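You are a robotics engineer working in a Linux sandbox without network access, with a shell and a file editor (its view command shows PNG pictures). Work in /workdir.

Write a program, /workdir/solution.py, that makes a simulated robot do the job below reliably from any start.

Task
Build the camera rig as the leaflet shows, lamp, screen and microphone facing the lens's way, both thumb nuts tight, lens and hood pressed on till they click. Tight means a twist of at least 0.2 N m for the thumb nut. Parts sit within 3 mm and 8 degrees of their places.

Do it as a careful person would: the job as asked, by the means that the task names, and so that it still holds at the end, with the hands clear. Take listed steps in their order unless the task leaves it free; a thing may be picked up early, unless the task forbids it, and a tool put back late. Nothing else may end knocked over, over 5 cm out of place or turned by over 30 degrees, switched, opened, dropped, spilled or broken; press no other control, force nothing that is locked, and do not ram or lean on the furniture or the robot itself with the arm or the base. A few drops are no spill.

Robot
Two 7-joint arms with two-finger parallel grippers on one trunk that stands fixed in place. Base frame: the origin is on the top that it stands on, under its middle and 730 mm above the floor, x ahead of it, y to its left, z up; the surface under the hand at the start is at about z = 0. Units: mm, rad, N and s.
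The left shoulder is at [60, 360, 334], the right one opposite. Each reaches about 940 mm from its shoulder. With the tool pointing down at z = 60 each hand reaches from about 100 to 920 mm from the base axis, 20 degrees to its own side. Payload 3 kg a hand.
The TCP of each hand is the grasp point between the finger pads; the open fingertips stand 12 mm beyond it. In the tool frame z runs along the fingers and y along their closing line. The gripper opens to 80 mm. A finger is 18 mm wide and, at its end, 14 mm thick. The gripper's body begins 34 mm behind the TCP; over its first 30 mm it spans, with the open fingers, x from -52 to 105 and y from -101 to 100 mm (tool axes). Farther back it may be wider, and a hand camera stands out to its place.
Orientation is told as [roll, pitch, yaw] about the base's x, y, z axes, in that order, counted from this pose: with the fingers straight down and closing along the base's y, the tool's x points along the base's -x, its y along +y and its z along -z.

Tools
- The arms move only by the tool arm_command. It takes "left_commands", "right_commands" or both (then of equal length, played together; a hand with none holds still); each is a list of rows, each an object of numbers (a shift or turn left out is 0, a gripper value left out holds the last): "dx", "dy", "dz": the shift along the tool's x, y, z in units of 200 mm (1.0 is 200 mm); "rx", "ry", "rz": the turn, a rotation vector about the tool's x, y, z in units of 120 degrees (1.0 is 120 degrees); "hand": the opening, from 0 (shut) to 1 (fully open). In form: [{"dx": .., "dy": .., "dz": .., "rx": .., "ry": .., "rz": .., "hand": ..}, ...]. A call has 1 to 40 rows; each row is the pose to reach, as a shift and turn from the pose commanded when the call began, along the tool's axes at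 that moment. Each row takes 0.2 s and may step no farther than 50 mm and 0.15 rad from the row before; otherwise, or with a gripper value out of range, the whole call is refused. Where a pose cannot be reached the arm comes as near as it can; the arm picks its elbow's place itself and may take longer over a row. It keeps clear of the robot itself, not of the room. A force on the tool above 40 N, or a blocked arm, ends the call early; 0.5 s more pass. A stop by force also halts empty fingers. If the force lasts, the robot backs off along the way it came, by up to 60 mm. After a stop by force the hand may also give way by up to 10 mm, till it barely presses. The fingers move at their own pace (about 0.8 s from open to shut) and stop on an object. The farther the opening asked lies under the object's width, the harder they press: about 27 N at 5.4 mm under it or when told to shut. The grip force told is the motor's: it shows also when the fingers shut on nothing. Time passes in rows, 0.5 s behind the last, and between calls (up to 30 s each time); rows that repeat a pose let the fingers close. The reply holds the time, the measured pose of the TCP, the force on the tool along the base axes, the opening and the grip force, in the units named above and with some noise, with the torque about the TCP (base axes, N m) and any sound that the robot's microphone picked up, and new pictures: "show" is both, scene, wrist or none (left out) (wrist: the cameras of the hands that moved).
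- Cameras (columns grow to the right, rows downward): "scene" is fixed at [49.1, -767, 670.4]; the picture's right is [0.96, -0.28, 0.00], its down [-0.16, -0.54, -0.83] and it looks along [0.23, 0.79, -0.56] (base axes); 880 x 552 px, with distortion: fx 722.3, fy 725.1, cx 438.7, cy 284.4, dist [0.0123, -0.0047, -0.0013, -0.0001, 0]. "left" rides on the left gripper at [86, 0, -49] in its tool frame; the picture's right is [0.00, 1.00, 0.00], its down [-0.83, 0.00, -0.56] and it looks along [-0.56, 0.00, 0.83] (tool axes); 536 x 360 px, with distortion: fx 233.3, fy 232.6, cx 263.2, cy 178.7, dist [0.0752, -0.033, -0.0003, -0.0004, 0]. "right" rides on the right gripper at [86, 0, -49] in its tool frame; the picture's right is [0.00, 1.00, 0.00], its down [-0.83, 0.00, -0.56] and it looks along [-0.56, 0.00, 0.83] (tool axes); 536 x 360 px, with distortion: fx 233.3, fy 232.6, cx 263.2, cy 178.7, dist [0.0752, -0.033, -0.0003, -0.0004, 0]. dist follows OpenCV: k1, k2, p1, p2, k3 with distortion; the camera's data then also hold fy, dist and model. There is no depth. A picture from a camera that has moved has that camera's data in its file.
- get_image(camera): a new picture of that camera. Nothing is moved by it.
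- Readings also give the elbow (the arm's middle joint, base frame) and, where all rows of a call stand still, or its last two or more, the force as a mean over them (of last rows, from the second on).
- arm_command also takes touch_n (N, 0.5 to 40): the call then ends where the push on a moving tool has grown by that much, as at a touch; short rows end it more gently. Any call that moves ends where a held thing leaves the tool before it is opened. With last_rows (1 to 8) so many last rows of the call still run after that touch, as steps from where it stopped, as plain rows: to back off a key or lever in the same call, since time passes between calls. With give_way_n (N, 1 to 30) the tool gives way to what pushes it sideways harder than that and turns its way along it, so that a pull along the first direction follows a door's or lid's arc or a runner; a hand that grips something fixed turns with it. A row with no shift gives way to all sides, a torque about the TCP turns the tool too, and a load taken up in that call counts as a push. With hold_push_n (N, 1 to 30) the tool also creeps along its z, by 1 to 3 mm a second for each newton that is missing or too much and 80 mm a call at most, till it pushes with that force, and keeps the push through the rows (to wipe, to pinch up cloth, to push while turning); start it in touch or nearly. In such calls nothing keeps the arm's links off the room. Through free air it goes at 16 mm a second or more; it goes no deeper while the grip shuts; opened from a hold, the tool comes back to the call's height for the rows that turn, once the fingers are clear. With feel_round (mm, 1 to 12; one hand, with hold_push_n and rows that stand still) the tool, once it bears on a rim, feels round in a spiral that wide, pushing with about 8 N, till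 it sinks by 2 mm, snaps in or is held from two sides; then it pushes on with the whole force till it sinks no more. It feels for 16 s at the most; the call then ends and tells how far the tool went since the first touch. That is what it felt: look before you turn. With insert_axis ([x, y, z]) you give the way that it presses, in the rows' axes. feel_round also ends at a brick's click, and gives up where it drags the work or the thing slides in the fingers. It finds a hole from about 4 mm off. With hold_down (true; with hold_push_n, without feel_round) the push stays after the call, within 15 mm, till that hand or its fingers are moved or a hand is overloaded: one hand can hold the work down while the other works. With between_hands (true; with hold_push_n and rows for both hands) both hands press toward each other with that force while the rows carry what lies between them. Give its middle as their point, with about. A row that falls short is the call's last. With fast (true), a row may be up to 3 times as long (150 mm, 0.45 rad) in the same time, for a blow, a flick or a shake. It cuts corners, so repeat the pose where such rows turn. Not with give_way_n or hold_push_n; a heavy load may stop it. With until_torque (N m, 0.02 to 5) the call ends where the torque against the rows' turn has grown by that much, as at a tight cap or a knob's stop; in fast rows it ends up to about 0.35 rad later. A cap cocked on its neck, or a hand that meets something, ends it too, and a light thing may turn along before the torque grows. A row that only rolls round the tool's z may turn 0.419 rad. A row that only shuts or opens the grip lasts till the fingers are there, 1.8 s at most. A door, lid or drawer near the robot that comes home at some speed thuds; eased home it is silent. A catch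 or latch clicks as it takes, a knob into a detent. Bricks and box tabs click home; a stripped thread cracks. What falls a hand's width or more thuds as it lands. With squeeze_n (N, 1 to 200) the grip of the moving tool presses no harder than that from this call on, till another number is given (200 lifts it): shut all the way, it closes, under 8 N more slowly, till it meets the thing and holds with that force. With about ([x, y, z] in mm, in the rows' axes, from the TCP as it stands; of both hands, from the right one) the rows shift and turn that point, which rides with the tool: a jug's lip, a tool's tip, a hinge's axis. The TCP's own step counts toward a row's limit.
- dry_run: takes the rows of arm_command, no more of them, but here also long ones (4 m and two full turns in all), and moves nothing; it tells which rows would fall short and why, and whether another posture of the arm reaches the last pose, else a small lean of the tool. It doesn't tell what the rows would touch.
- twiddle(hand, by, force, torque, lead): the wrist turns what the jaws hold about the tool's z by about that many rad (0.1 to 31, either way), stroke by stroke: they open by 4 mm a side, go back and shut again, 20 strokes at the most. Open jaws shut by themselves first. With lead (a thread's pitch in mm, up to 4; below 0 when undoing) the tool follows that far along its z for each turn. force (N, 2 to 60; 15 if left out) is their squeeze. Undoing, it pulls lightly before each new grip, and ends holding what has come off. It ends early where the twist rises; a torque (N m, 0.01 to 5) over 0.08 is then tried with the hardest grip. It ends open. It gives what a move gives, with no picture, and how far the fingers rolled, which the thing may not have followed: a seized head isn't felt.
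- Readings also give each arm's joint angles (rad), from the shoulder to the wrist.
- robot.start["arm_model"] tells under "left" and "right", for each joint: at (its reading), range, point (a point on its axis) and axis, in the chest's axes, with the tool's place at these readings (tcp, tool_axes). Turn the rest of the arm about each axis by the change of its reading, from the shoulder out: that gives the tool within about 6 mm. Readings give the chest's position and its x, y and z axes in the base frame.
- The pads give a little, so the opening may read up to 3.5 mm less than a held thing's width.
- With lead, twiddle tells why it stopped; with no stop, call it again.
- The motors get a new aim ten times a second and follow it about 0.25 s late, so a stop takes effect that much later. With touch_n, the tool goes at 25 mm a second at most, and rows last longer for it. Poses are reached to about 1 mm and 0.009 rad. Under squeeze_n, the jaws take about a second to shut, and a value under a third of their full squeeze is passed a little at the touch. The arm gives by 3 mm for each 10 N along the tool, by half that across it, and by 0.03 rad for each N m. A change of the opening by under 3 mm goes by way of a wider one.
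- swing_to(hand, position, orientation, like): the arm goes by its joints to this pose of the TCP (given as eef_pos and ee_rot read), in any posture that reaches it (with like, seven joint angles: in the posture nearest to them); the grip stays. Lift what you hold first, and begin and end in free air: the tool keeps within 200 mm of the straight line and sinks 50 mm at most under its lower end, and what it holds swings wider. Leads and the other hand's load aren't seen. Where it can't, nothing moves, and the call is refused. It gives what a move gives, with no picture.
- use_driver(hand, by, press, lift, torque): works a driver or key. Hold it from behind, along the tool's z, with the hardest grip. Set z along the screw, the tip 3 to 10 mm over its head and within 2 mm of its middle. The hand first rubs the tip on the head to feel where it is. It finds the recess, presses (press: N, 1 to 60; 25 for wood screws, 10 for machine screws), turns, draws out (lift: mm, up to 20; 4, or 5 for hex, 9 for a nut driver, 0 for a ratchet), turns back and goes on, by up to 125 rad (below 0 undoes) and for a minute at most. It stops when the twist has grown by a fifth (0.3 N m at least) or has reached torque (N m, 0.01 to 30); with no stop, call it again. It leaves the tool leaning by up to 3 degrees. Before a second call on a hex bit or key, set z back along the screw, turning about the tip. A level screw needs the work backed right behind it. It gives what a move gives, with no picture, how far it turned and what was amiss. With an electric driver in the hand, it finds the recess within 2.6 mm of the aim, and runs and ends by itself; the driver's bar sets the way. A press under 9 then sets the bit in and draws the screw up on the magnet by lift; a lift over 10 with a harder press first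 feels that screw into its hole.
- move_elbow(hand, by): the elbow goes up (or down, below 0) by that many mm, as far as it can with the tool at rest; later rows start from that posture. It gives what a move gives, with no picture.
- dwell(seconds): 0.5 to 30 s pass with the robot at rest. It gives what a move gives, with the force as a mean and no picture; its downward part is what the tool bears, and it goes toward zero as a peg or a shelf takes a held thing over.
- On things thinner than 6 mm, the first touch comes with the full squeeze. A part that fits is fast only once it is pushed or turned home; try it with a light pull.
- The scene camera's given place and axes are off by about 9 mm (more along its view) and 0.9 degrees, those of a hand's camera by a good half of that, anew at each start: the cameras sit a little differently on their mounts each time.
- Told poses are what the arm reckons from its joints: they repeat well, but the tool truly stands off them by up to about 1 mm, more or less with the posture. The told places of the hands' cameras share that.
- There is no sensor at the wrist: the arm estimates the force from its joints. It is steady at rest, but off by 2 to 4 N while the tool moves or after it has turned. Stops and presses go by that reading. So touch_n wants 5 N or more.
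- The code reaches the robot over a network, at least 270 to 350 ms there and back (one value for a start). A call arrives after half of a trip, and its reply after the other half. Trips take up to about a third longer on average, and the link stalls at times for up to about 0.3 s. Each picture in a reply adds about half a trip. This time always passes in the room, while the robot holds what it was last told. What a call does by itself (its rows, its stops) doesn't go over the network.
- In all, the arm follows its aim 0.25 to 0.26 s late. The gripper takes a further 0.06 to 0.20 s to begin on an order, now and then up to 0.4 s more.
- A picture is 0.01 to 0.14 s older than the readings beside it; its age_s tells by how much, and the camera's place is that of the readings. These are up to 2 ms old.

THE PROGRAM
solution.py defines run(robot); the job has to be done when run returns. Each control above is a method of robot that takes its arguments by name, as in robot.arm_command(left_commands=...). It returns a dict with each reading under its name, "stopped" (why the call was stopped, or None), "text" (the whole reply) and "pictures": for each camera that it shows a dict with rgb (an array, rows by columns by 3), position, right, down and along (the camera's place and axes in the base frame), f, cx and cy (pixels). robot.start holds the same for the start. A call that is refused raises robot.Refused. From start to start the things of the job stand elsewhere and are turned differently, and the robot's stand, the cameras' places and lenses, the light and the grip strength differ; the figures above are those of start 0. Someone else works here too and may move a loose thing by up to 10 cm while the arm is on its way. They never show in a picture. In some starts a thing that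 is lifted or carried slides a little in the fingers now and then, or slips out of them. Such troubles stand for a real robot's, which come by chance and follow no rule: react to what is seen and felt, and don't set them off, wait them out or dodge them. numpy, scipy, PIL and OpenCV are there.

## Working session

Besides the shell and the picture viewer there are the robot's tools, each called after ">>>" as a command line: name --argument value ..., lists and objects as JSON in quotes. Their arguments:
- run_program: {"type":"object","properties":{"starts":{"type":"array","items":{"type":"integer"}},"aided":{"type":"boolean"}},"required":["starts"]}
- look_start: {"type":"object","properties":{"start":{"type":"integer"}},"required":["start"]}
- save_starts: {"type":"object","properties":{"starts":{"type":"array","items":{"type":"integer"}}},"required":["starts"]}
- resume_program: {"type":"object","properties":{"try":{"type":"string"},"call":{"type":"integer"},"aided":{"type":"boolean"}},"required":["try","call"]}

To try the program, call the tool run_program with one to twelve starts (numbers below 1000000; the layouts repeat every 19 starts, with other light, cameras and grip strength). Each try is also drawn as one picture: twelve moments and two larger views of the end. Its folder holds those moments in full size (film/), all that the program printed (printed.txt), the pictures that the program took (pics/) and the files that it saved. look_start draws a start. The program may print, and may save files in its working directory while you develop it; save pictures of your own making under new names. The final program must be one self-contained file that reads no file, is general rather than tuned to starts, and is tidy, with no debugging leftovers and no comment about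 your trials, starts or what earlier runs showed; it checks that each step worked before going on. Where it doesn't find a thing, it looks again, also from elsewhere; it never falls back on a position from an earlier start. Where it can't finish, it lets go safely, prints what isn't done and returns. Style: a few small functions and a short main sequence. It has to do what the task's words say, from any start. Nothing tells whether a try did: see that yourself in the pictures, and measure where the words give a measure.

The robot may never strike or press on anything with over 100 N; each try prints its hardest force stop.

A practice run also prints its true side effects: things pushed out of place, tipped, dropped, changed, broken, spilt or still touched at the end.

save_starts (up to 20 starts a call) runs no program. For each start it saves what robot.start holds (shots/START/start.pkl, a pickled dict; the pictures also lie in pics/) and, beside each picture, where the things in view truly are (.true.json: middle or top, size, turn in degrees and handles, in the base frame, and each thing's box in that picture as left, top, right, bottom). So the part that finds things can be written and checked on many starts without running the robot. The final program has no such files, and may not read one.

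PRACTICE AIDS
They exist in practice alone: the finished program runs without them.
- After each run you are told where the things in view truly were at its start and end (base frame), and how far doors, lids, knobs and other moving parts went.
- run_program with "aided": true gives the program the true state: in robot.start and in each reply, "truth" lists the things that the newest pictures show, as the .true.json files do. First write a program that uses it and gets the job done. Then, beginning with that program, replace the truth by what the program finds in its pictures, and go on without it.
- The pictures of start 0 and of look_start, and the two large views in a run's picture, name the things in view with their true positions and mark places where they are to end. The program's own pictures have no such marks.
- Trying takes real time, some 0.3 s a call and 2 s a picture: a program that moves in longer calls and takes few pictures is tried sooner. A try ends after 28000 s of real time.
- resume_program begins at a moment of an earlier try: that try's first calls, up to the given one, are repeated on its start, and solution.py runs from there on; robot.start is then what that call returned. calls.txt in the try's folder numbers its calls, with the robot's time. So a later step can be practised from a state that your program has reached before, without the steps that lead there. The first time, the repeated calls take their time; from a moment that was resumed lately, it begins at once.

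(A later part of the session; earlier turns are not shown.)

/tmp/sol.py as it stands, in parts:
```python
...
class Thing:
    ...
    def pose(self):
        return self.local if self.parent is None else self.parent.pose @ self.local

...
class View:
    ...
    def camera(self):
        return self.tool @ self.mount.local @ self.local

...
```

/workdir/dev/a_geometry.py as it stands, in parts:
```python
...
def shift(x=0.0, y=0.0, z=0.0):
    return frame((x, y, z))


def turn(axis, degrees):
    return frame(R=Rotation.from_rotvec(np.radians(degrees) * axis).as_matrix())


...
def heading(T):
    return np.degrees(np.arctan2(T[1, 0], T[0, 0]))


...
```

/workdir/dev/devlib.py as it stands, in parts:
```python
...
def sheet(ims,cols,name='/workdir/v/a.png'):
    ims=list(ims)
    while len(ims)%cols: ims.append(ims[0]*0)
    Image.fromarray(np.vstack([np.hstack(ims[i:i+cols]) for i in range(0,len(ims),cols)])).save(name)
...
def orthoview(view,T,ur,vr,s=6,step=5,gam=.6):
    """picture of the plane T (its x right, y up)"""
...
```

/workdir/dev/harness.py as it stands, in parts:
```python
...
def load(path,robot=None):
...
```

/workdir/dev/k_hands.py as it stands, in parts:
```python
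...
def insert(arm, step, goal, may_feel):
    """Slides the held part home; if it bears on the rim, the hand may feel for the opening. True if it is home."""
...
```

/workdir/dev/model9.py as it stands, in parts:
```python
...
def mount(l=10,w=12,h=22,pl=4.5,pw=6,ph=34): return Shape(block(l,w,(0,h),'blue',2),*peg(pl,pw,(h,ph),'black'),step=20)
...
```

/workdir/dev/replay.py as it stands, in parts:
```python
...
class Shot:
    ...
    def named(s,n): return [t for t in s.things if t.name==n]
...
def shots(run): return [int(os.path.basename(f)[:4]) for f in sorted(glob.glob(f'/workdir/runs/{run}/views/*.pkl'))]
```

```bash
cd /workdir/dev; cat l_steps.py m_main.py
```

```text
from k_hands import *
# ---------------------------------------------------------------- making room for a step


def clear_way(bench, part, step=None, depth=0):
    """Moves one thing that keeps the part from being picked up or put on, or else the part itself."""
    others, options = loose_parts(bench, part), holds(part)
    square = picks_of(bench, part, options, others)
    ends = [note_blockers(square or awkward_picks(bench, part, others), others)]
    if step and square:
        ends.append(note_blockers(places_for(bench, part, step, options, others), others))
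        if not ends[1]:
            return tow_rig(bench, lambda pose: has_room(imagined(bench, pose), step), part)
    if depth > 2 or (not ends[0] and np.linalg.norm(part.centre - bench.named('baseplate')[0].centre) > 220):
        raise Stuck(f'no hand gets at the {part.name}')
    if not ends[0]:
        return tow_rig(bench, lambda pose: is_free(imagined(bench, pose, part), part), part)
    stops = len(ends) > 1 and best_pair(*ends) or [cheapest(end) for end in ends]
    blockers = [thing for stop in stops for thing in stop.blockers]
    if not square and not blockers:
        log('##### askew', part.name)  # dev
        pick(bench, part, stops[0])
        return put_away(bench, stops[0].arm)
    nearest = min(others, key=lambda thing: min(np.linalg.norm(thing.centre - stop.pose[:3, 3]) for stop in stops))
    set_aside(bench, min(blockers, key=lambda thing: -thing.centre[2], default=nearest), depth=depth + 1)


def move_to(bench, part, targets, depth=0):
    """Carries a part to the first of the targets (sets of poses on the table) that it can be carried to."""
    options = holds(part)
    picks = picks_of(bench, part, options)
    if not picks:
        clear_way(bench, part, depth=depth)
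        return move_to(bench, part, targets, depth)
    options = list({stop.hold: None for stop in sorted(picks, key=lambda stop: stop.cost)})[:12]
    for poses in targets:
        pair = best_pair(picks, stops_at(bench, part, poses, options, 14, 24))
        if pair:
            pick(bench, part, pair[0])
            return put_down(bench, pair[0].arm, [pair[1].part_pose[None]])
    raise Stuck(f'there is no room for the {part.name}')


def set_aside(bench, part, places=(), depth=0):
    """Moves a part to a free spot; with places, turned so that it can be carried from there to one of them."""
    def targets():
        options = list({stop.hold: None for stop in sorted(places, key=lambda stop: stop.cost)})[:6]
        for poses in free_spots(bench, part, rest_of(part)):
            onward = places and best_pair(stops_at(bench, part, poses, options, 14, 24), places)
            if onward or not places:
                yield onward[0].part_pose @ symmetries(part.name) if onward else poses

    log('##### set aside', part.name, len(places))  # dev
    move_to(bench, part, targets(), depth)


def turn_over(bench, part):
    """Brings a fallen part a quarter turn nearer to standing, or else to where that can be done."""
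    rest = next_rest(part)
    options = fallen_holds(part.name, rest_of(part), rest)
    places = stops_at(bench, part, np.vstack(list(free_spots(bench, part, rest, 5))), options, 14, 24)
    pair = best_pair(picks_of(bench, part, options), places)
    log('##### turn over', part.name, rest_of(part), rest, len(options), len(places), bool(pair))  # dev
    if pair is None:
        return set_aside(bench, part, places)
    pick(bench, part, pair[0])
    put_down(bench, pair[0].arm, [pair[1].part_pose[None]])


def stand_up(bench):
    """Stands all parts upright that have fallen over."""
    for _ in range(10):
        fallen = [part for part in loose_parts(bench) if has_fallen(part.name, part.pose)]
        if not fallen:
            return
        turn_over(bench, fallen[0])
    raise Stuck(f'the {fallen[0].name} does not get upright')


def arrange(bench, step):
    """Moves things till a part for the step can be carried to its seat in one go. Returns that part and where to pick it."""
    for _ in range(8):
        parts = [part for part in bench.named(step.name) if part.parent is None]
        options = holds(parts[0])
        places = {part: places_for(bench, part, step, options) for part in parts}
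        picks = {part: picks_of(bench, part, options) for part in parts}
        pairs = {part: best_pair(picks[part], places[part]) for part in parts}
        part = min(parts, key=lambda part: sum(stop.cost for stop in pairs[part]) if pairs[part] else 1e3 - bool(picks[part]))
        if pairs[part]:
            return part, pairs[part][0]
        if picks[part] and places[part] and not in_holder(part):
            set_aside(bench, part, places[part])
        else:
            clear_way(bench, part, step)
    raise Stuck(f'the way of the {step.name} stays blocked')


def imagined(bench, base_pose, but=None):
    """A copy of the bench to think with, the rig at another pose; one thing may be shared."""
    trial, twins = copy.copy(bench), {thing: thing if thing is but else copy.copy(thing) for thing in bench.things}
    trial.things = list(twins.values())
    for twin in trial.things:
        twin.parent = twins.get(twin.parent, twin.parent)
    trial.named('baseplate')[0].local = base_pose
    return trial


def built_in_thought(trial, steps):
    """Gives each step with the loose parts for it; then one of them counts as fitted."""
    for step in steps:
        parts = [part for part in trial.named(step.name) if part.parent is None]
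        yield step, parts
        parts[0].parent, parts[0].local, parts[0].shape = trial.named(step.host)[0], step.seat, SHAPES[step.name]


def has_room(trial, step):
    """Whether a step, and those after it that need most room, can be done once the loose parts are out of the way."""
    return all(places_for(trial, parts[0], later, holds(parts[0]), loose_parts(trial))
               for later, parts in built_in_thought(trial, STEPS[STEPS.index(step):]) if later is step or later.name in TIGHT_SPOTS)


def is_free(trial, part):
    """Whether a hand gets at a part once the other loose ones are out of the way."""
    return picks_of(trial, part, holds(part), loose_parts(trial)) or awkward_picks(trial, part, loose_parts(trial))


def rescue_parts(bench):
    """Sets aside the parts that no hand could get at once the rig has grown beside them."""
    base = bench.named('baseplate')[0]
    trial, shut_in = imagined(bench, base.pose), {}
    for _, parts in built_in_thought(trial, STEPS):
        for part in parts:
            if part.name not in HOLDERS and np.linalg.norm(part.centre - base.centre) < 220 and not picks_of(trial, part, holds(part), loose_parts(trial)):
                shut_in[bench.things[trial.things.index(part)]] = True
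    log('##### shut in', [part.name for part in shut_in])  # dev
    for part in shut_in:
        set_aside(bench, part)


# ---------------------------------------------------------------- towing the rig, which is too heavy to carry

POST = np.array([55, 38, 0])


def trail(pose, bearing, length):
    """Poses of the baseplate as its post is drawn along a bearing and its far corner drags behind."""
    post, yaw, poses = apply(pose, POST), heading(pose), []
    for _ in range(0, length + 1, 5):
        poses.append(shift(*post[:2]) @ turn(Z, yaw) @ shift(*-POST))
        post = post + 5 * turn(Z, bearing)[:3, 0]
        yaw += np.degrees(5 / 160 * np.sin(np.radians(bearing - yaw) - np.arctan2(POST[1], POST[0])))
    return np.array(poses)


def tow_routes(bench):
    """Trails that keep the rig off the furniture and the robot, with the loose parts in their way; the easiest first."""
    base, loose, routes = bench.named('baseplate')[0], loose_parts(bench), []
    fixed = bench.obstacles(bench.arms[0], loose + bench.rig())
    body = np.vstack([carried(cover(thing.shape)[::3], inv(base.pose) @ thing.pose) for thing in bench.rig()] + [balls(span(-100, 100, 7), (-60, 60), 8, 1)])
    body, front = body[body[:, 2] > 7], balls(span(-40, 40, 20), span(-170, -70, 20), (50, 110), 5)
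    for aside, length in itertools.product(span(-120, 120, 15), (40, 70, 100, 130, 160, 190)):
        poses = trail(base.pose, heading(base.pose) + 35 + aside, length)
        rooms, swept = fixed.hand_room(poses[::2], body), cKDTree(apply(poses[::2], body[:, :3]).reshape(-1, 3))
        from_trunk = min(swept.query(arm.chain.points[0] * [1, 1, 0])[0] for arm in bench.arms)
        if (rooms > np.minimum(rooms[0] - 2, 6)).all() and from_trunk > 125:
            blockers = [part for part in loose if swept.query(part.points()[::5], distance_upper_bound=14)[0].min() < 14]
            effort = len(blockers) + length / 100 + (aside / 85) ** 2 + max(0, 190 - from_trunk) / 25
            routes.append((effort - fixed.hand_room(poses[-1:], front)[0] / 8, poses, blockers))
    return [route[1:] for route in sorted(routes, key=lambda route: route[0])]


def tow_stop(bench, poses):
    """The best stop at the post from which the arm can follow the whole trail."""
    base = bench.named('baseplate')[0]
    for stop in sorted(stops_at(bench, base, poses[:1], holds(base, TILTS[3:-3]), 14, 0, lifted=False), key=lambda stop: stop.cost):
        arm, obstacles = stop.arm, bench.obstacles(stop.arm, bench.rig(), parked=True)
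        q, ok = arm.chain.solve(poses @ stop.hold.pose, np.tile(stop.postures[0], (len(poses), 1)))
        if ok.all() and arm.chain.slack(q).min() > 0.15 and obstacles.arm_room(arm.chain, q, hand_balls(stop.opening)).min() > 0:
            return stop


def tow(bench, stop, poses):
    """Draws the rig along by its post, pulling up so that the table bears less of it."""
    arm, base = stop.arm, bench.named('baseplate')[0]
    log('===== tow', arm.side, poses[0, :2, 3], heading(poses[0]), poses[-1, :2, 3], heading(poses[-1]))  # dev
    arm.set_opening(stop.opening)
    enter(bench, stop, False)
    arm.reach(arm.way_back[0])
    gauge_rig(bench, [bench.look(arm)])
    way = base.pose @ inv(poses[0]) @ poses @ stop.hold.pose
    arm.reach(moved(way[0], 0.6 * stop.empty[0]), way[0], step=5, touch_n=9)
    arm.set_opening(0)
    arm.move(*moved(way, 6 * Z), step=5)
    arm.move(moved(arm.aim, (way[0, 2, 3] - arm.aim[2, 3]) * Z))
    end = arm.pose @ inv(stop.hold.pose)
    base.local = shift(*end[:2, 3]) @ turn(Z, heading(end))
    arm.set_opening(stop.opening + 10)
    leave(arm, stop.empty @ (way[0, :3, :3] @ arm.aim[:3, :3].T))
    gauge_rig(bench, [bench.look(arm)] + look_round(bench, base.centre, 220), 12)


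def tow_rig(bench, suits, part):
    """Clears a route and tows the rig to a place that suits the work on a part."""
    for poses, blockers in tow_routes(bench):
        stop = suits(poses[-1]) and tow_stop(bench, poses)
        if stop:
            log('##### tow route', [blocker.name for blocker in blockers])  # dev
            bench.kept_free = poses
            try:
                for blocker in blockers:
                    set_aside(bench, blocker)
            except Stuck:
                continue
            finally:
                bench.kept_free = poses[:0]
            return tow(bench, stop, poses)
    raise Stuck(f'the rig leaves no room for the {part.name}')
from l_steps import *
# ---------------------------------------------------------------- the job


def find_lost(bench, thing, views, area):
    """The likeliest pose in an area of a thing with all that rides on it, and how well that is borne out. A bare part may lie any way up."""
    group = [other for other in bench.things if thing in other.lineage()]
    shape = Shape(*[solid.placed(inv(thing.pose) @ other.pose) for other in group for solid in other.shape.solids])
    others, is_bare = [other for other in bench.standing() if other not in group], thing in loose_parts(bench)
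    votes = Votes(views, others, *area)
    finds = [find(thing.name, shape, rest, votes, views, others) for rest in (rests(thing.name) if is_bare else [shift(z=-shape.points[:, 2].min())])]
    for holder in bench.named('holder') * (is_bare and thing.name in HOLDERS):
        slotted = Thing(thing.name, shape, holder.pose)
        finds.append((settle(slotted, views, others), slotted))
    log('finds', *[f'{b:.2f}@{t.centre[:2].round()}' for b, t in finds if t])  # dev
    return max(((belief - 0.04 * (found.pose[2, 2] < 0.98), found.pose) for belief, found in finds if found), key=lambda f: f[0], default=(0, None))


def look_again(bench, thing):
    """Finds a thing that is no longer where it was: first round that place, then all over the table."""
    place, radius = thing.centre * [1, 1, 0], thing.shape.radius
    for stray in (None, 0, 70):
        views = look_round(bench, place, 240 + radius) if stray is None else take_survey(bench, stray)
        belief, pose = find_lost(bench, thing, views, (place[:2] - 170 - radius, place[:2] + 170 + radius) if stray is None else table_area(bench))
        log('look again', thing.name, belief, pose is not None and pose[:3, 3], pose is not None and pose[2, :3])  # dev
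        if belief > 0.7:
            thing.local = pose
            return
    raise Stuck(f'the {thing.name} is nowhere to be seen')


def recover(bench, trouble):
    """Gets the hands out of where they are, and finds what was lost."""
    if isinstance(trouble, Lost) and trouble.thing not in bench.lost:
        bench.lost.append(trouble.thing)
    for arm in bench.arms:
        if arm.held and arm.is_empty():
            bench.lost += [arm.held] * (arm.held not in bench.lost)
            arm.held.parent, arm.held.local = None, shift(*arm.held.centre[:2])
            arm.held, arm.load = None, arm.load[:0]
        arm.back_out()
    while bench.lost:
        look_again(bench, bench.lost[0])
        bench.lost.pop(0)


def persist(bench, task, *arguments):
    """Does a task, starting it afresh after any trouble."""
    trouble = None
    for _ in range(10):
        try:
            if trouble:
                recover(bench, trouble)
            return task(bench, *arguments)
        except Stuck:
            raise
        except (Trouble, bench.robot.Refused) as new:
            trouble = new
            print(f'{trouble}; trying again')
            log('!!!!!', trouble)  # dev
    raise Stuck(str(trouble))


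def carry_out(bench, step):
    for arm in bench.arms:
        if arm.held and arm.held.name == step.name and places_for(bench, arm.held, step, [arm.hold]):
            return put_on(bench, arm, step)
        if arm.held:
            put_away(bench, arm)
    stand_up(bench)
    part, stop = arrange(bench, step)
    pick(bench, part, stop)
    put_on(bench, stop.arm, step)


def withdraw(bench, arm):
    """Stands down what the hand holds and takes the arm to its side."""
    arm.back_out()
    if arm.held:
        put_away(bench, arm)
    bench.park(arm)


def run(robot):
    bench, to_do = Bench(robot), list(STEPS)
    bench, to_do = begin(bench, to_do, globals())  # dev
    try:
        persist(bench, explore)
        persist(bench, rescue_parts)
        while to_do:
            bench.done = len(STEPS) - len(to_do); save(bench, f'_{bench.done}')  # dev
            persist(bench, carry_out, to_do[0])
            to_do.pop(0)
    except Stuck as trouble:
        print(f'Stopped, because {trouble}. Not fitted: {", ".join(step.name for step in to_do)}.')
    for arm in sorted(bench.arms, key=lambda arm: not arm.held):
        try:
            persist(bench, withdraw, arm)
        except Stuck as trouble:
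            print(f'The {arm.side} arm stays where it is, because {trouble}.')
    save(bench, '_end')  # dev
```

```bash
cd /workdir; ls runs | tail -20; ls runs/025_start31 | head -30; ls runs/025_start31/pics | head -30; cat dev/replay.py; cat dev/harness.py; cat /tmp/zoom.py; cat dev/topple.py
```

```text
020_start19
020_start20
020_start21
020_start22
020_start24
020_start28
020_start30
020_start33
021_start30
022_start30
023_start30
024_start15
025_start23
025_start25
025_start26
025_start27
025_start31
025_start38
025_start43
025_start47
calls.log
calls.txt
ck_0049_0.pkl
ck_0049_explored.pkl
ck_0094_hover.pkl
ck_0099_1.pkl
ck_0124_hover.pkl
ck_0130_2.pkl
ck_0154_hover.pkl
ck_0159_3.pkl
ck_0179_hover.pkl
ck_0185_4.pkl
ck_0199_hover.pkl
ck_0205_5.pkl
ck_0221_hover.pkl
ck_0227_6.pkl
ck_0246_hover.pkl
ck_0252_7.pkl
ck_0269_hover.pkl
ck_0280_hover.pkl
ck_0295_hover.pkl
ck_0301_8.pkl
ck_0317_hover.pkl
ck_0408_9.pkl
ck_0423_hover.pkl
ck_0456_10.pkl
ck_0475_hover.pkl
ck_0480_11.pkl
ck_0501_hover.pkl
ck_0506_12.pkl
000_left.json
000_left.png
000_right.json
000_right.png
000_scene.json
000_scene.png
006_left.json
006_left.png
009_left.json
009_left.png
011_left.json
011_left.png
014_left.json
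014_left.png
016_left.json
016_left.png
019_left.json
019_left.png
021_left.json
021_left.png
024_left.json
024_left.png
026_left.json
026_left.png
029_left.json
029_left.png
033_right.json
033_right.png
035_right.json
035_right.png
from harness import *
from devlib import *
from m_main import *
class Shot:
    def __init__(s,run,n):
        d=pickle.load(open(f'/workdir/runs/{run}/views/{n:04d}.pkl','rb')); s.d=d; s.n=n
        s.arms={k:FakeArm(k,d['mount']) for k in d['poses']}
        for k,a in s.arms.items(): a.pose=d['poses'][k]
        s.arm=s.arms[d['side']]; pic=dict(d['pic'],rgb=cv2.imdecode(d['png'],1))
        s.view=mkview(s.arm,pic,d['pose'],d['opening'],d['hidden']); s.things=[]
        for name,ns,local,parent in d['things']:
            shape=LEAFLET if name=='leaflet' else Shape(HOLDERS['filter']) if name=='holder' else IN_HOLDER[name] if name in IN_HOLDER and ns==2 else SHAPES[name]
            s.things.append(Thing(name,shape,local))
        for t,(_,_,_,p) in zip(s.things,d['things']): t.parent=None if p is None else s.arms[p] if isinstance(p,str) else s.things[p]
        s.held=next((t for t in s.things if t.parent is s.arm),None)
        s.rig=[t for t in s.things if t.lineage()[-1].name=='baseplate']; s.base=s.rig[0] if s.rig else None
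    def named(s,n): return [t for t in s.things if t.name==n]
    def nominal(s):
        for t in s.rig[1:]:
            t.local=min((seat for n,seat in [(x.name,x.seat) for x in STEPS] if n==t.name),key=lambda T:np.linalg.norm(T[:3,3]-t.local[:3,3]))
    def draw(s,things=None,z=1.6,crop=(70,30,466,330)):
        v=s.view; im=(255*np.clip(v.image*.5,0,1)**.6).astype(np.uint8); x0,y0,x1,y1=crop
        M=np.array([[-z,0,z*x1],[0,-z,z*y1]],float); im=cv2.warpAffine(im,M,(int(z*(x1-x0)),int(z*(y1-y0))),flags=cv2.INTER_CUBIC)
        for t in (s.rig+[s.held]*(s.held is not None) if things is None else things):
            m=Match(v,t,s.things,2,1500)
            for p,o,w in zip(m.pixels,m.offsets,m.weights/np.maximum(m.expected,1e-6)):
                q=M@np.r_[p,1]; cv2.circle(im,(int(q[0]*8),int(q[1]*8)),5,(0,255,0) if w>.3 and abs(o)<.6 else (255,255,0) if w>.3 else (255,0,255),-1,8,3)
        cv2.putText(im,str(s.n),(3,14),0,.5,(255,0,0),1); return im
def shots(run): return [int(os.path.basename(f)[:4]) for f in sorted(glob.glob(f'/workdir/runs/{run}/views/*.pkl'))]
"""dev only: logging robot proxy, checkpoints"""
import sys; sys.path.insert(0,'/workdir/dev')
import os
os.environ.setdefault('OMP_NUM_THREADS','1'); os.environ.setdefault('OPENBLAS_NUM_THREADS','1')
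import pickle,time,resource,numpy as np,cv2
cv2.setNumThreads(1)
np.set_printoptions(precision=2,suppress=True,linewidth=200)
class Proxy:
    def __init__(s,robot,n=0): s._r=robot; s.n=n; s.start=robot.start; s.Refused=robot.Refused; s.clock=0; s.log=LOG[0]=open('calls.log','a',buffering=1)
    def __getstate__(s): return dict(n=s.n)
    def __setstate__(s,d): s.__dict__.update(d)
    def __getattr__(s,k):
        if k.startswith('_'): raise AttributeError(k)
        f=getattr(s._r,k)
        def call(**a):
            s.n+=1
            short={q:(len(v) if q.endswith('commands') else np.round(v,2).tolist() if isinstance(v,(list,float)) else v) for q,v in a.items() if q not in('like','orientation')}
            try: r=f(**a)
            except Exception as e:
                s.log.write(f'{s.n} {k} {short} REFUSED {e}\n'); raise
            side=a.get('hand') or ('left' if 'left_commands' in a else 'right')
            if 'clock' in r:
                s.clock=r['clock']
                extra={q:v for q,v in r.items() if not q.startswith(('left','right','chest')) and q not in('clock','text','pictures','truth','stopped')}
                s.log.write(f"{s.n} t{r['clock']:.0f} {k} {short} -> {np.array(r[side+'_eef_pos'])} F{np.array(r[side+'_force'])} M{np.array(r[side+'_wrist_torque'])} o{r[side+'_opening']} g{r[side+'_gripper_force']} {r['stopped'] or ''} {extra or ''}\n")
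                open('texts.log','a').write(f"--- {s.n}\n{r['text']}\n")
            else: s.log.write(f'{s.n} {k} {short}\n')
            return r
        return call
def save(bench,tag=''):
    for a in bench.arms: a.reply={k:v for k,v in a.reply.items() if k!='pictures'}
    pickle.dump(bench,open(f'ck_{bench.robot.n:04d}{tag}.pkl','wb'))
def load(path,robot=None):
    bench=pickle.load(open(path,'rb'))
    if not hasattr(bench,'stands'):
        import i_bench; bench.stands=np.zeros((0,3))
        if bench.named('leaflet'): i_bench.note_walls(bench); bench.clutter=bench.clutter[bench.clutter[:,0]<-bench.bounds[1,3]-140]
    if not hasattr(bench,'lost'): bench.lost=[]
    if robot is not None:
        bench.robot=Proxy(robot,bench.robot.n)
        for a in bench.arms: a.robot=bench.robot
    return bench
def mem(): return resource.getrusage(resource.RUSAGE_SELF).ru_maxrss//1024

LOG=[None]
def log(*a):
    if LOG[0] is not None: LOG[0].write('      # '+' '.join(f'{x:.2f}' if isinstance(x,float) else str(x) for x in a)+'\n')
def snapshot(bench,arm,picture,hidden):
    os.makedirs('views',exist_ok=True); T=bench.things
    things=[(t.name,len(t.shape.solids),t.local,None if t.parent is None else T.index(t.parent) if t.parent in T else t.parent.side) for t in T]
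    pickle.dump(dict(side=arm.side,pic={k:v for k,v in picture.items() if k!='rgb'},png=cv2.imencode('.png',picture['rgb'])[1],pose=arm.pose,opening=arm.opening,hidden=hidden,
        mount=arm.mount.local,things=things,poses={a.side:a.pose for a in bench.arms}),open(f'views/{bench.robot.n:04d}.pkl','wb'))

RESUME=[None]
def begin(bench,to_do,G):
    robot=bench.robot
    if robot.start['clock']>0:
        path=min(RESUME,key=lambda p:abs(max(a.reply['clock'] for a in load(p).arms)-robot.start['clock']))
        bench=load(path,robot)
        for t in bench.things:
            if t.name in G['SHAPES']: t.shape=G['IN_HOLDER'][t.name] if t.name in G['IN_HOLDER'] and len(t.shape.solids)==2 else G['SHAPES'][t.name]
        G['explore']=lambda b:None
        if hasattr(bench,'done'): G['rescue_parts']=lambda b:None
        return bench,to_do[getattr(bench,'done',0):]
    bench.robot=Proxy(robot)
    for a in bench.arms: a.robot=bench.robot
    return bench,to_do
import sys; sys.path.insert(0,'/workdir/dev')
from replay import *
# zoom.py run:n:x,y,z[:half] ...
ims=[]
for a in sys.argv[1:]:
    r,n,p,*h=a.split(':'); s=Shot(r,int(n))
    tgt=[float(v) for v in p.split(',')] if ',' in p else min((t for t in s.things if t.name.startswith(p)),key=lambda t:np.linalg.norm(t.centre-s.arm.pose[:3,3])).centre
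    im=overlay(s.view,[],s.things,target=tgt,half=float(h[0]) if h else 45,n=330); cv2.putText(im,a[4:],(3,14),0,.4,(255,0,0),1); ims.append(im)
sheet(ims,4)
"""practice only: lays parts on their sides in the open, then lets the recovery stand them up"""
import sys; sys.path.insert(0,'/workdir/dev')
from harness import *
import harness
from m_main import *
def lay(bench,part):
    picks=picks_of(bench,part,holds(part))
    if not picks: clear_way(bench,part); picks=picks_of(bench,part,holds(part))
    stop=cheapest(picks); pick(bench,part,stop); arm=stop.arm
    spot=next(free_spots(bench,part,0))[0][:3,3]; poses=[]
    for k in range(60):
        R=turn(Z,RNG.uniform(0,360))@turn((X,Y)[part.name in('memory card','battery','microphone')],RNG.choice([-1,1])*RNG.uniform(45,70))
        P=R@shift(*-part.shape.centre); T=P@inv(part.local)
        low=min(apply(P,part.shape.points)[:,2].min()-25,(carried(hand_balls(arm.opening+20),T)@[0,0,1,-1]).min()-12)
        poses.append((-low,moved(T,spot-low*Z)))
    assert bench.go(arm,[p for _,p in sorted(poses,key=lambda p:p[0])])
    log('>>>>> let fall',part.name,part.centre)
    arm.set_opening(min(80,arm.opening+25))
    part.parent,part.local=None,shift(*part.centre[:2]); arm.held,arm.load,arm.way_back=None,arm.load[:0],[]
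    arm.move(moved(arm.aim,90*Z))
def trial(robot,plan):
    bench,_=begin(Bench(robot),[],globals())
    persist(bench,explore)
    y=bench.named('baseplate')[0].pose[:2,3]
    for name in plan(robot):
        part=bench.named(name)[0]; t0=bench.robot.clock
        try:
            persist(bench,lay,part); save(bench,'_laid')
            bench.lost.append(part)
            def task(bench):
                recover(bench,None)
                for arm in bench.arms:
                    if arm.held: put_away(bench,arm)
                stand_up(bench)
            persist(bench,task)
            print(name,'stands',bench.robot.clock-t0); log('>>>>> stands',name)
            look_round(bench,part.centre,200)
        except (Stuck,AssertionError) as e:
            print(name,'FAILED',e); log('>>>>> FAILED',name,e); bench.lost.clear()
            if has_fallen(part.name,part.pose): part.local=shift(*part.centre[:2])
            for arm in bench.arms:
                arm.back_out()
                if arm.held: arm.set_opening(80); arm.held.parent,arm.held.local=None,shift(*arm.held.centre[:2]); arm.held,arm.load=None,arm.load[:0]
```

```bash
cd /workdir; cat dev/devlib.py | head -80; ls shots/12 shots/12/pics; cat dev/simplan.py; cat /tmp/why2.py
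```

```text
import sys; sys.path.insert(0,'/workdir/dev')
from e_vision import *
import b_shapes, pickle, time, glob, json
from PIL import Image
class FakeArm:
    def __init__(s,side,mount=CAMERA_MOUNT): s.side=side; s.mount=Mount(); s.mount.local=mount; s.opening=80
def mkview(arm,pic,pose,opening=80,hidden=np.zeros((0,4))):
    arm.pose=pose if isinstance(pose,np.ndarray) else frame(*pose); arm.opening=opening
    v=View(pic,arm,hidden); v.rgb=pic['rgb']; return v
def overlay(view,things,others=(),target=None,half=None,n=300,reach=2,gam=.6):
    c=view.project(things[0].centre if target is None else np.array(target,float))
    if half is None: half=things[0].shape.radius*1.05
    d=np.linalg.norm(view.camera[:3,3]-(things[0].centre if target is None else target)); h=half/d*233*1.1; s=n/2/h
    M=np.array([[-s,0,n/2+s*c[0]],[0,-s,n/2+s*c[1]]])
    im=cv2.warpAffine(np.clip(view.image*.45,0,1),M,(n,n),flags=cv2.INTER_CUBIC); im=(255*np.clip(im,0,1)**gam).astype(np.uint8)
    for t in things:
        m=Match(view,t,list({*others,*things}),reach,2000)
        for p,o,w in zip(m.pixels,m.offsets,m.weights/np.maximum(m.expected,1e-6)):
            q=M@np.r_[p,1]
            cv2.circle(im,(int(q[0]*8),int(q[1]*8)),6,(0,255,0) if w>.3 and abs(o)<.6 else (255,255,0) if w>.3 else (255,0,255),-1,8,3)
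    return im
def sheet(ims,cols,name='/workdir/v/a.png'):
    ims=list(ims)
    while len(ims)%cols: ims.append(ims[0]*0)
    Image.fromarray(np.vstack([np.hstack(ims[i:i+cols]) for i in range(0,len(ims),cols)])).save(name)
def paramfit(build,P,thing,views,others,reaches=(4,3,2,2,1.5),spread=LYING_FREE,prior=3.):
    """fit dict of numbers P of build(**P) and the pose"""
    keys=list(P); P0=dict(P)
    for reach in reaches:
        thing.shape=build(**P); ms=[m for m in (Match(v,thing,list({*others,thing}),reach,3000) for v in views) if len(m.index)]
        alt=[]
        for k in keys:
            for e in(1e-3,-1e-3):
                s=build(**{**P,k:P[k]+e})
                if len(s.edges)==len(thing.shape.edges): alt.append((s,e)); break
            else: alt.append((thing.shape,1))
        J=[];r=[];w=[]; piv=frame(thing.centre)
        for m in ms:
            world,miss,g=m.linear(); eye=apply(inv(thing.pose),m.view.camera[:3,3])
            cols=[(((facing_edges(s.edges,eye)[0][m.index]-m.points)/e).clip(-3,3)@thing.pose[:3,:3].T*g).sum(1) for s,e in alt]
            J.append(np.c_[twist_rows(world,g,piv),np.array(cols).T.reshape(len(g),-1)]); r.append(miss); w.append(m.weights)
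        J,r,w=np.vstack(J),np.concatenate(r),np.concatenate(w); sp=np.r_[spread+1e-6,np.full(len(keys),prior)]
        x=np.zeros(len(sp)); off=np.r_[np.zeros(6),[P[k]-P0[k] for k in keys]]
        for it in range(6):
            ww=w/(1+((r-J@x)/(.45*reach))**2)**2/.36
            C=np.linalg.inv(J.T@(J*ww[:,None])+np.diag(sp**-2.)); x=C@(J.T@(r*ww)-off/sp**2)
        thing.local=thing.local@inv(thing.pose)@piv@nudge(x[:6])@inv(piv)@thing.pose
        for k,d in zip(keys,x[6:]): P[k]=float(P[k]+d)
    thing.shape=build(**P); sd=np.sqrt(np.diag(C))[6:]
    return ' '.join(f'{k}={P[k]:.2f}'+(f'(±{s:.1f})' if s>.15 else '') for k,s in zip(keys,sd))
def orthoview(view,T,ur,vr,s=6,step=5,gam=.6):
    """picture of the plane T (its x right, y up)"""
    U,W=np.meshgrid(np.arange(ur[0],ur[1],1/s),np.arange(vr[1],vr[0],-1/s))
    uv=view.project(apply(T,np.stack([U,W,0*U],-1))).astype(np.float32)
    im=(255*np.clip(cv2.remap(view.image*.45,uv[...,0],uv[...,1],cv2.INTER_CUBIC),0,1)**gam).astype(np.uint8)
    ov=im.copy()
    for a in range(-400,800,step):
        x=int((a-ur[0])*s); y=int((vr[1]-a)*s)
        cv2.line(ov,(x,0),(x,9999),(0,255,255),1); cv2.line(ov,(0,y),(9999,y),(0,255,255),1)
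    im=cv2.addWeighted(im,.85,ov,.15,0)
    for a in range(-400,800,2*step):
        x=int((a-ur[0])*s); y=int((vr[1]-a)*s)
        cv2.putText(im,str(a),(x+1,10),0,.36,(255,255,0),1); cv2.putText(im,str(a),(1,y-2),0,.36,(255,255,0),1)
    return im
def facing(views,T,n=3,dmax=400):
    """views that look most squarely and closely at plane T"""
    def sc(v):
        d=v.camera[:3,3]-T[:3,3]; L=np.linalg.norm(d)
        return -abs(d@T[:3,2])**2/L**3*(v.mask[v.index(v.project(T[:3,3]))] and (d@v.camera[:3,2]<0))
    return sorted(views,key=sc)[:n]
def load_survey(s):
    D=pickle.load(open(sorted(glob.glob(f'/workdir/runs/00[89]_start{s}/survey.pkl'))[-1],'rb'))
    arms={k:FakeArm(k) for k in('left','right')}
    return list(arms.values()),[mkview(arms[d['side']],d['pic'],d['pose'],80,d['hidden']) for d in D]
def mosaic(views,z=0,xr=(-100,850),yr=(-900,800),s=.5):
    Xs,Ys=np.meshgrid(np.arange(xr[1],xr[0],-1/s),np.arange(yr[1],yr[0],-1/s),indexing='ij'); P=np.stack([Xs,Ys,0*Xs+z],-1)
    st=[]
    for v in views:
        u=v.project(P); c=v.sample(u); c[~v.mask[v.index(u)]]=np.nan; st.append(c)
    import warnings; warnings.simplefilter('ignore')
shots/12:
pics
start.pkl

shots/12/pics:
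000_left.json
000_left.png
000_left.true.json
000_right.json
000_right.png
000_right.true.json
000_scene.json
000_scene.png
000_scene.true.json
"""offline: plan all steps on the saved layouts, teleporting the parts"""
from harness import *
from devlib import *
import l_steps
from l_steps import *
def offline(s):
    real=[f for f in sorted(glob.glob('/workdir/runs/0[2-9]*_start*/ck_*explored.pkl')) if int(f.split('start')[1].split('/')[0])%19==s]
    b=load(real[-1] if real else f'/tmp/bench{s}.pkl')
    b.kept_free=np.zeros((0,4,4))
    for a in b.arms: a.shunned=[]
    for t in b.things:
        if t.name in SHAPES: t.shape=IN_HOLDER.get(t.name,SHAPES[t.name])
    L=b.things[0].pose
    if len(b.named('leaflet'))<2: b.things.append(Thing('leaflet',LEAFLET,shift(468 if s in (8,11) else 518,L[1,3]-665)@turn(Y,30)))
    note_walls(b); b.clutter=b.clutter[b.clutter[:,0]<(-b.bounds[1,3]-130 if real else 440)]
    b.parked={a:a.spheres() for a in b.arms}
    return b
def tag(stop): return f'{stop.arm.side[0]}w{stop.hold.width:.0f}t{np.degrees(np.arcsin(stop.hold.pose[2,0])):.0f}'
out=[]
def pick(b,part,stop): stop.arm.held=part; out.append(f'[{part.name}:{tag(stop)}')
def put_down(b,arm,targets): arm.held.local=targets[0][0]; out.append(f'->{arm.held.local[:2,3].round()}]')
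def tow(b,stop,poses):
    b.named('baseplate')[0].local=poses[-1]; out.append(f'[TOW {tag(stop)} {5*len(poses)-5}mm -> {poses[-1,:2,3].round()} {heading(poses[-1]):.0f}]')
def put_away(b,arm):
    out.append('ASKEW'); put_down(b,arm,[next(free_spots(b,arm.held,0))])
l_steps.pick,l_steps.put_down,l_steps.tow,l_steps.put_away=pick,put_down,tow,put_away
def play(s,upto=99):
    b=offline(s); base=b.named('baseplate')[0]; out.clear(); t0=time.time()
    try: rescue_parts(b)
    except Trouble as e: out.append(f'**ROOM {e}**')
    out.append(f'({time.time()-t0:.0f}s)')
    for step in STEPS[:upto]:
        try:
            part,stop=arrange(b,step)
            if stop.cost>1.6: out.append(f'{step.name[:7]}:{tag(stop)}/{stop.cost:.1f}')
        except Trouble as e: out.append(f'**{step.name}: {e}**'); part=[p for p in b.named(step.name) if p.parent is None][0]
        if step.name=='thumb nut':
            ob=b.obstacles(b.arms[0],[part]); h=[h for h in holds(part) if h.pose[2,2]<-.998][0]; r=clearance(ob,step.goal(b)@SPINS@h.pose,42).min()
            if r<3: out.append(f'nut spin room {r:.0f}')
        if part.name in HOLDERS: b.things.append(Thing('holder',Shape(HOLDERS[part.name]),part.pose))
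        part.parent,part.local,part.shape=b.named(step.host)[0],step.seat,SHAPES[part.name]
    print(s,base.pose[:2,3].round(),round(heading(base.pose)),f'{time.time()-t0:.0f}s',' '.join(out),flush=True)
    return b
if __name__=='__main__':
    for s in map(int,sys.argv[1:]): play(s)
import sys; sys.path.insert(0,'/workdir/dev')
from simplan import *
def why(b,part,options,wider,skews,without):
    ob=b.obstacles(b.arms[0],[part,*without],parked=True); sp=cover(SHAPES[part.name]); n=[0,0,0]; stops=[]; best=(-99,)
    poses=part.pose@symmetries(part.name)
    for hold in options:
        op=min(80,hold.width+wider); load=carried(sp,inv(hold.pose)); tool=poses@hold.pose
        T=np.vstack([swivelled(moved(poses,a*tool[:,:3,1]),tool[:,:3,3],y) for y,a in skews]); c=clearance(ob,T@hold.pose,op)
        best=max(best,(float(round(c.max(),1)),round(np.degrees(np.arcsin(hold.pose[2,0]))),round(heading(T[c.argmax()]))))
        for P in T[c>.2]:
            n[0]+=1; pose=P@hold.pose
            e=way_out(ob,pose,-pose[:3,2],56,op) or way_out(ob,pose,Z,56,op); n[1]+=bool(e)
            l=e and (way_out(ob,pose,P[:3,2],24,op,load) or way_out(ob,pose,unit(.3*Z-pose[:3,2]),56,hold.width,load))
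            if l: stops.append(Stop(hold,P,op,load,e,l))
    print('   best',best,'fits',n[0],'empty',n[1],'ways',len(stops),end=' ')
    for arm in b.arms if stops else ():
        o=b.obstacles(arm,[part,*without],parked=True); G=np.array([s.pose for s in stops]); seeds=arm.chain.seeds(G)
        q,ok=arm.chain.solve(np.repeat(G,6,0),seeds.reshape(-1,7),18,.5); ok&=arm.chain.slack(q)>.06; q=q[ok]
        print('|',arm.side,'ik',ok.sum(),end=' ')
        if not len(q): continue
        g=o.arm_rooms(arm.chain,q,HAND_BALLS[::6]); k=g.min(1).argmax(); print('best gaps(hand,links,other,trunk,self)',g[k].round(),'n ok',(g.min(1)>-8).sum(),'final',len(list(reachable(arm,o,stops))),end=' ')
    print()
for arg in sys.argv[1:]:
    s,name=arg.split(':'); b=offline(int(s)); b.parked={a:s-[0,0,0,20] for a,s in b.parked.items()}
    for part in b.things:
        if part.name.startswith(name):
            print(part.name,part.pose[:3,3]); options=[hold for back, up in ((3, 0), (8, 0), (8, 6)) for hold in holds(part, span(-72, 72, 12), back, up) if part.shape.depth(apply(hold.pose, 7 * Z)) < 0]
            for wider,yaws,shifts in AWKWARD: why(b,part,options,wider,grid(yaws,shifts),loose_parts(b))
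```

```bash
cd /workdir; cat > /tmp/st1.py <<'E'
import sys; sys.path.insert(0,'/workdir/dev')
from replay import *
run='025_start31'
b=load(f'/workdir/runs/{run}/ck_0049_explored.pkl')
for l in b.named('leaflet'): print(l.pose[:3,3],heading(l.pose))
print([ (t.name,t.pose[:2,3].round()) for t in b.things if t.pose[0,3]>560])
ims=[]
for n in shots(run)[:24]:
    s=Shot(run,n); v=s.view
    im=(255*np.clip(v.image*.5,0,1)**.6).astype(np.uint8)[::-1,::-1].copy()
    cv2.putText(im,f'{n} {v.camera[:3,3].round()}',(3,14),0,.5,(255,0,0),1); ims.append(im)
sheet(ims,4)
E
python3 /tmp/st1.py
```

```text
[516.71  18.44   0.  ] -1.6559810879794186
[ 518.85 -611.29   -0.  ] 0.6315605987533501
[('windscreen', array([ 694., -257.])), ('hood', array([563., 354.]))]
```

View /workdir/v/a.png

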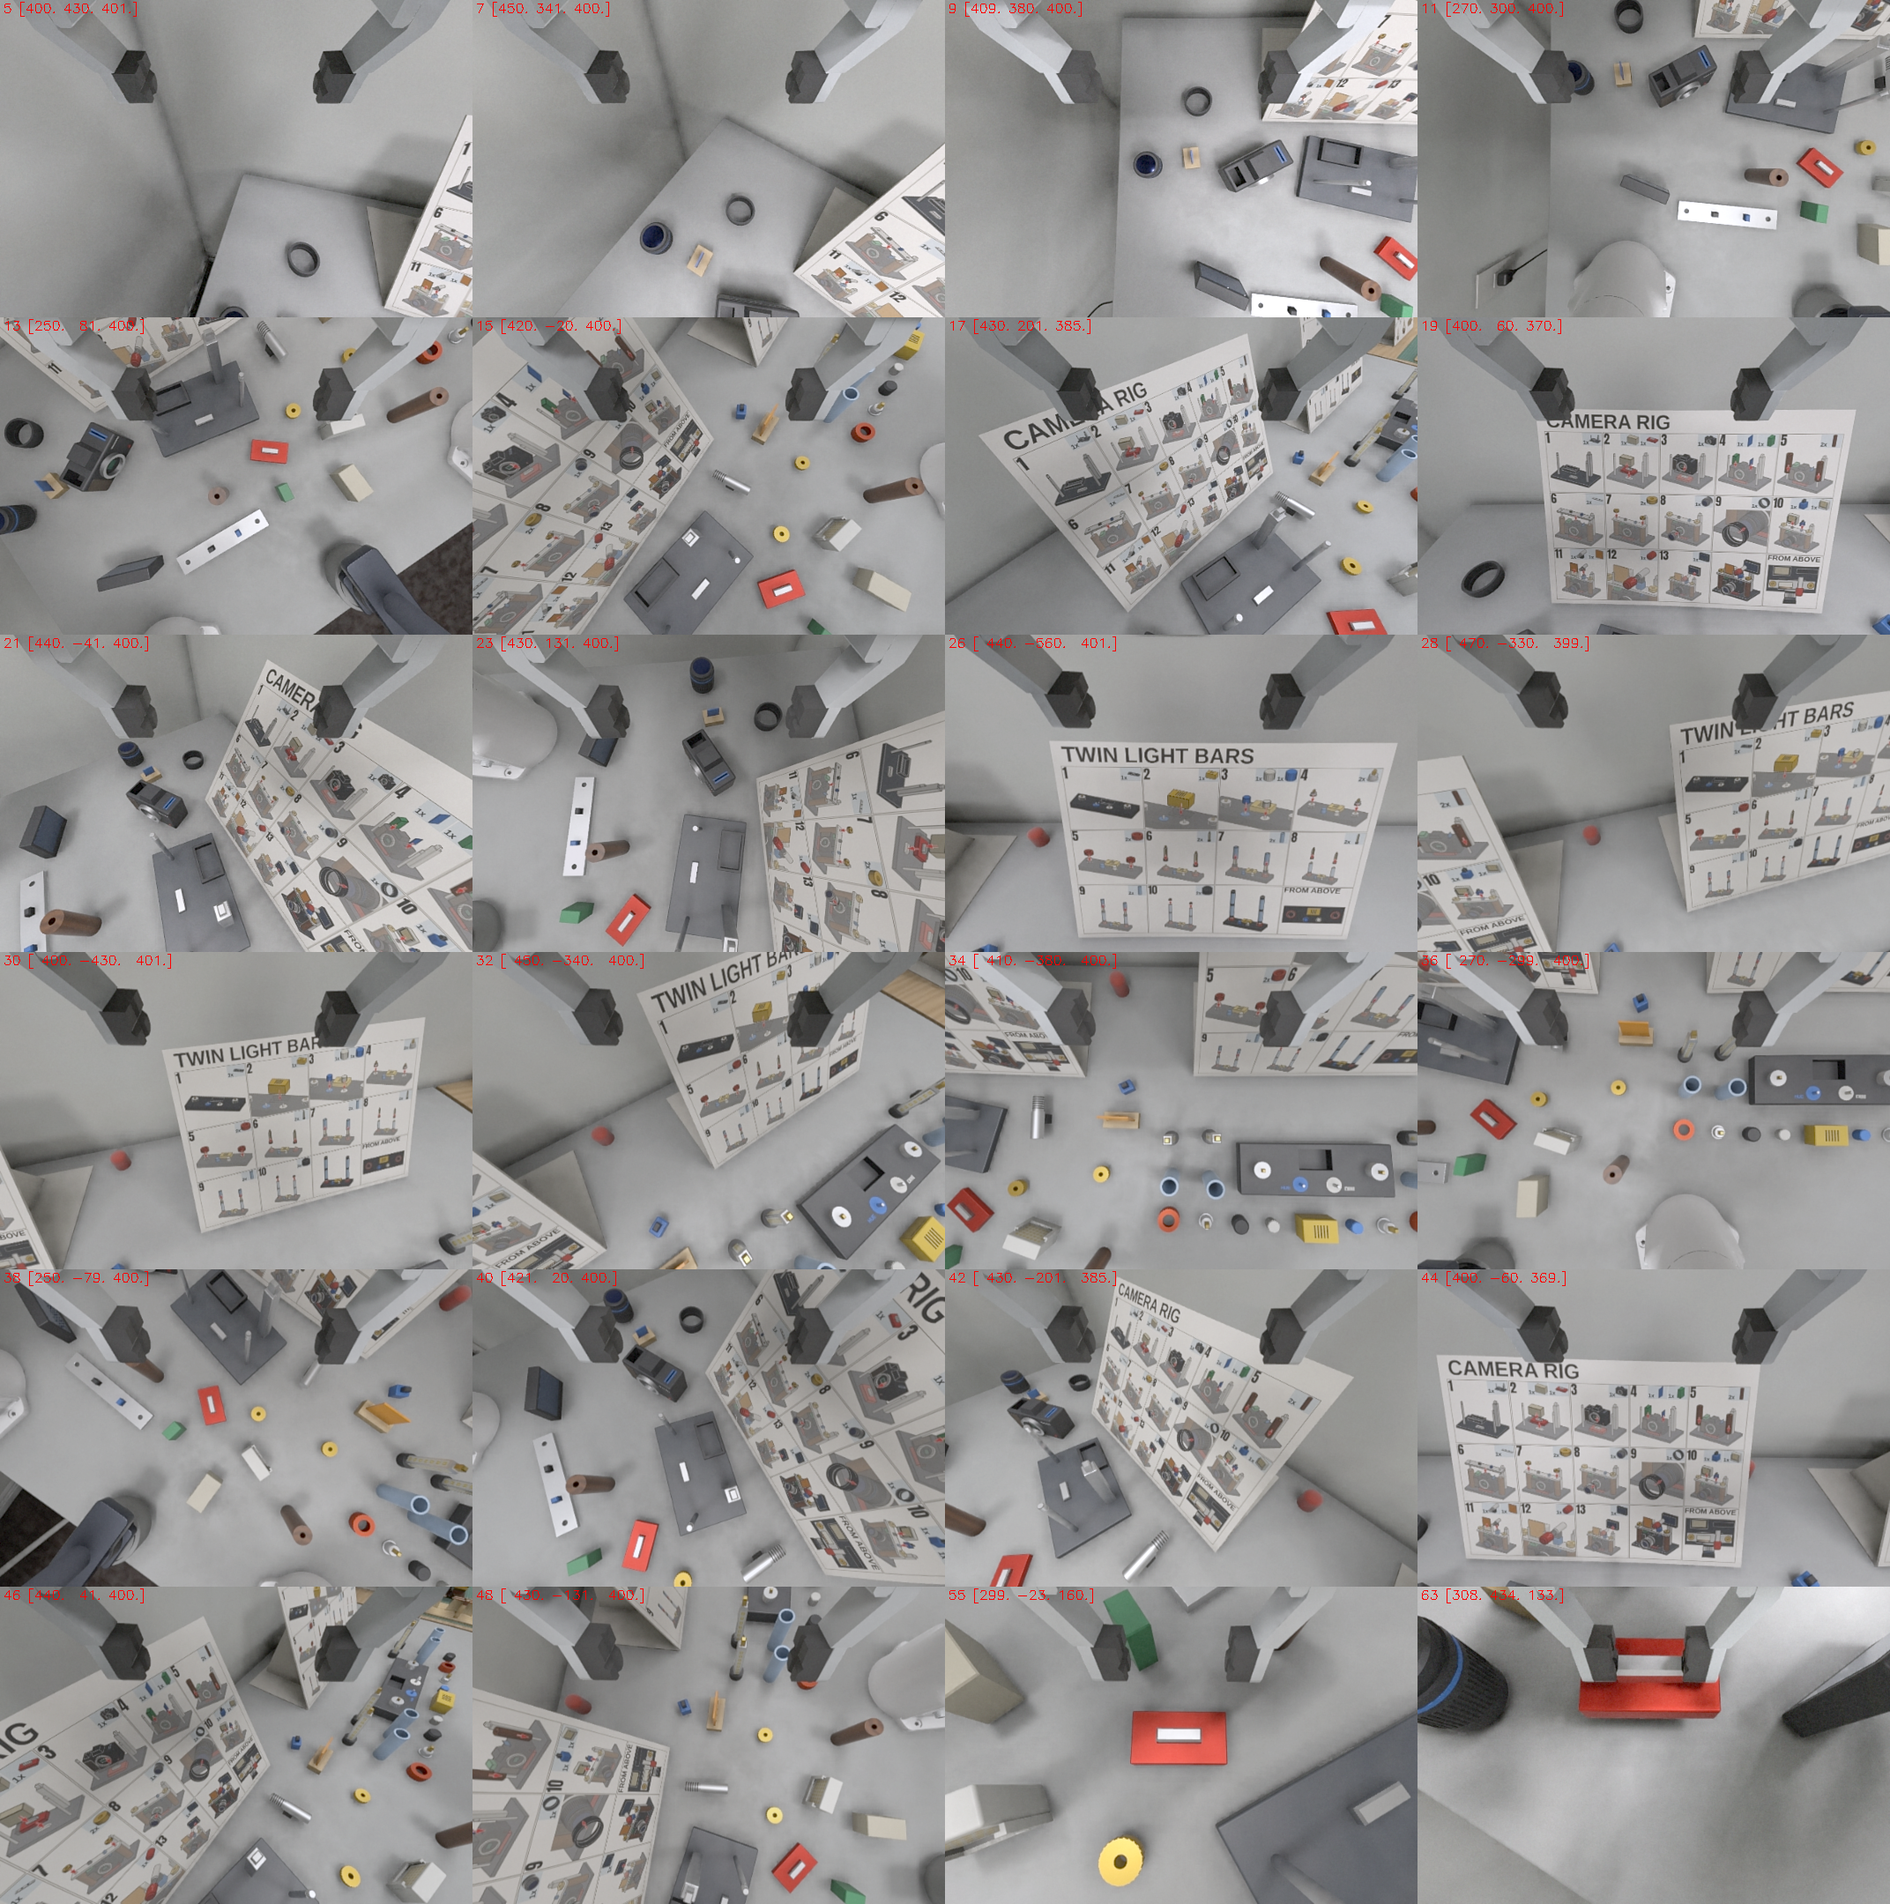

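```bash
cd /workdir; cat > /tmp/st2.py <<'E'
import sys; sys.path.insert(0,'/workdir/dev')
from replay import *
run='025_start31'
b=load(f'/workdir/runs/{run}/ck_0049_explored.pkl')
L=b.named('leaflet'); F=[shift(*l.pose[:2,3])@turn(Z,heading(l.pose)) for l in L]
ims=[]
for n,k,sg in ((26,0,-1),(30,0,-1),(44,1,1),(46,1,1),(15,1,1),(7,0,1)):
    s=Shot(run,n); v=s.view; v.mount.local=[a for a in b.arms if a.side==s.d['side']][0].mount.local
    ims.append(orthoview(v,F[k],(-20,240),(sg*210-130,sg*210+130) if 0 else ((-260,0) if sg<0 else (0,260)),s=2.2,step=20,gam=.7))
sheet(ims,3)
E
python3 /tmp/st2.py
```

```text
(no output)
```

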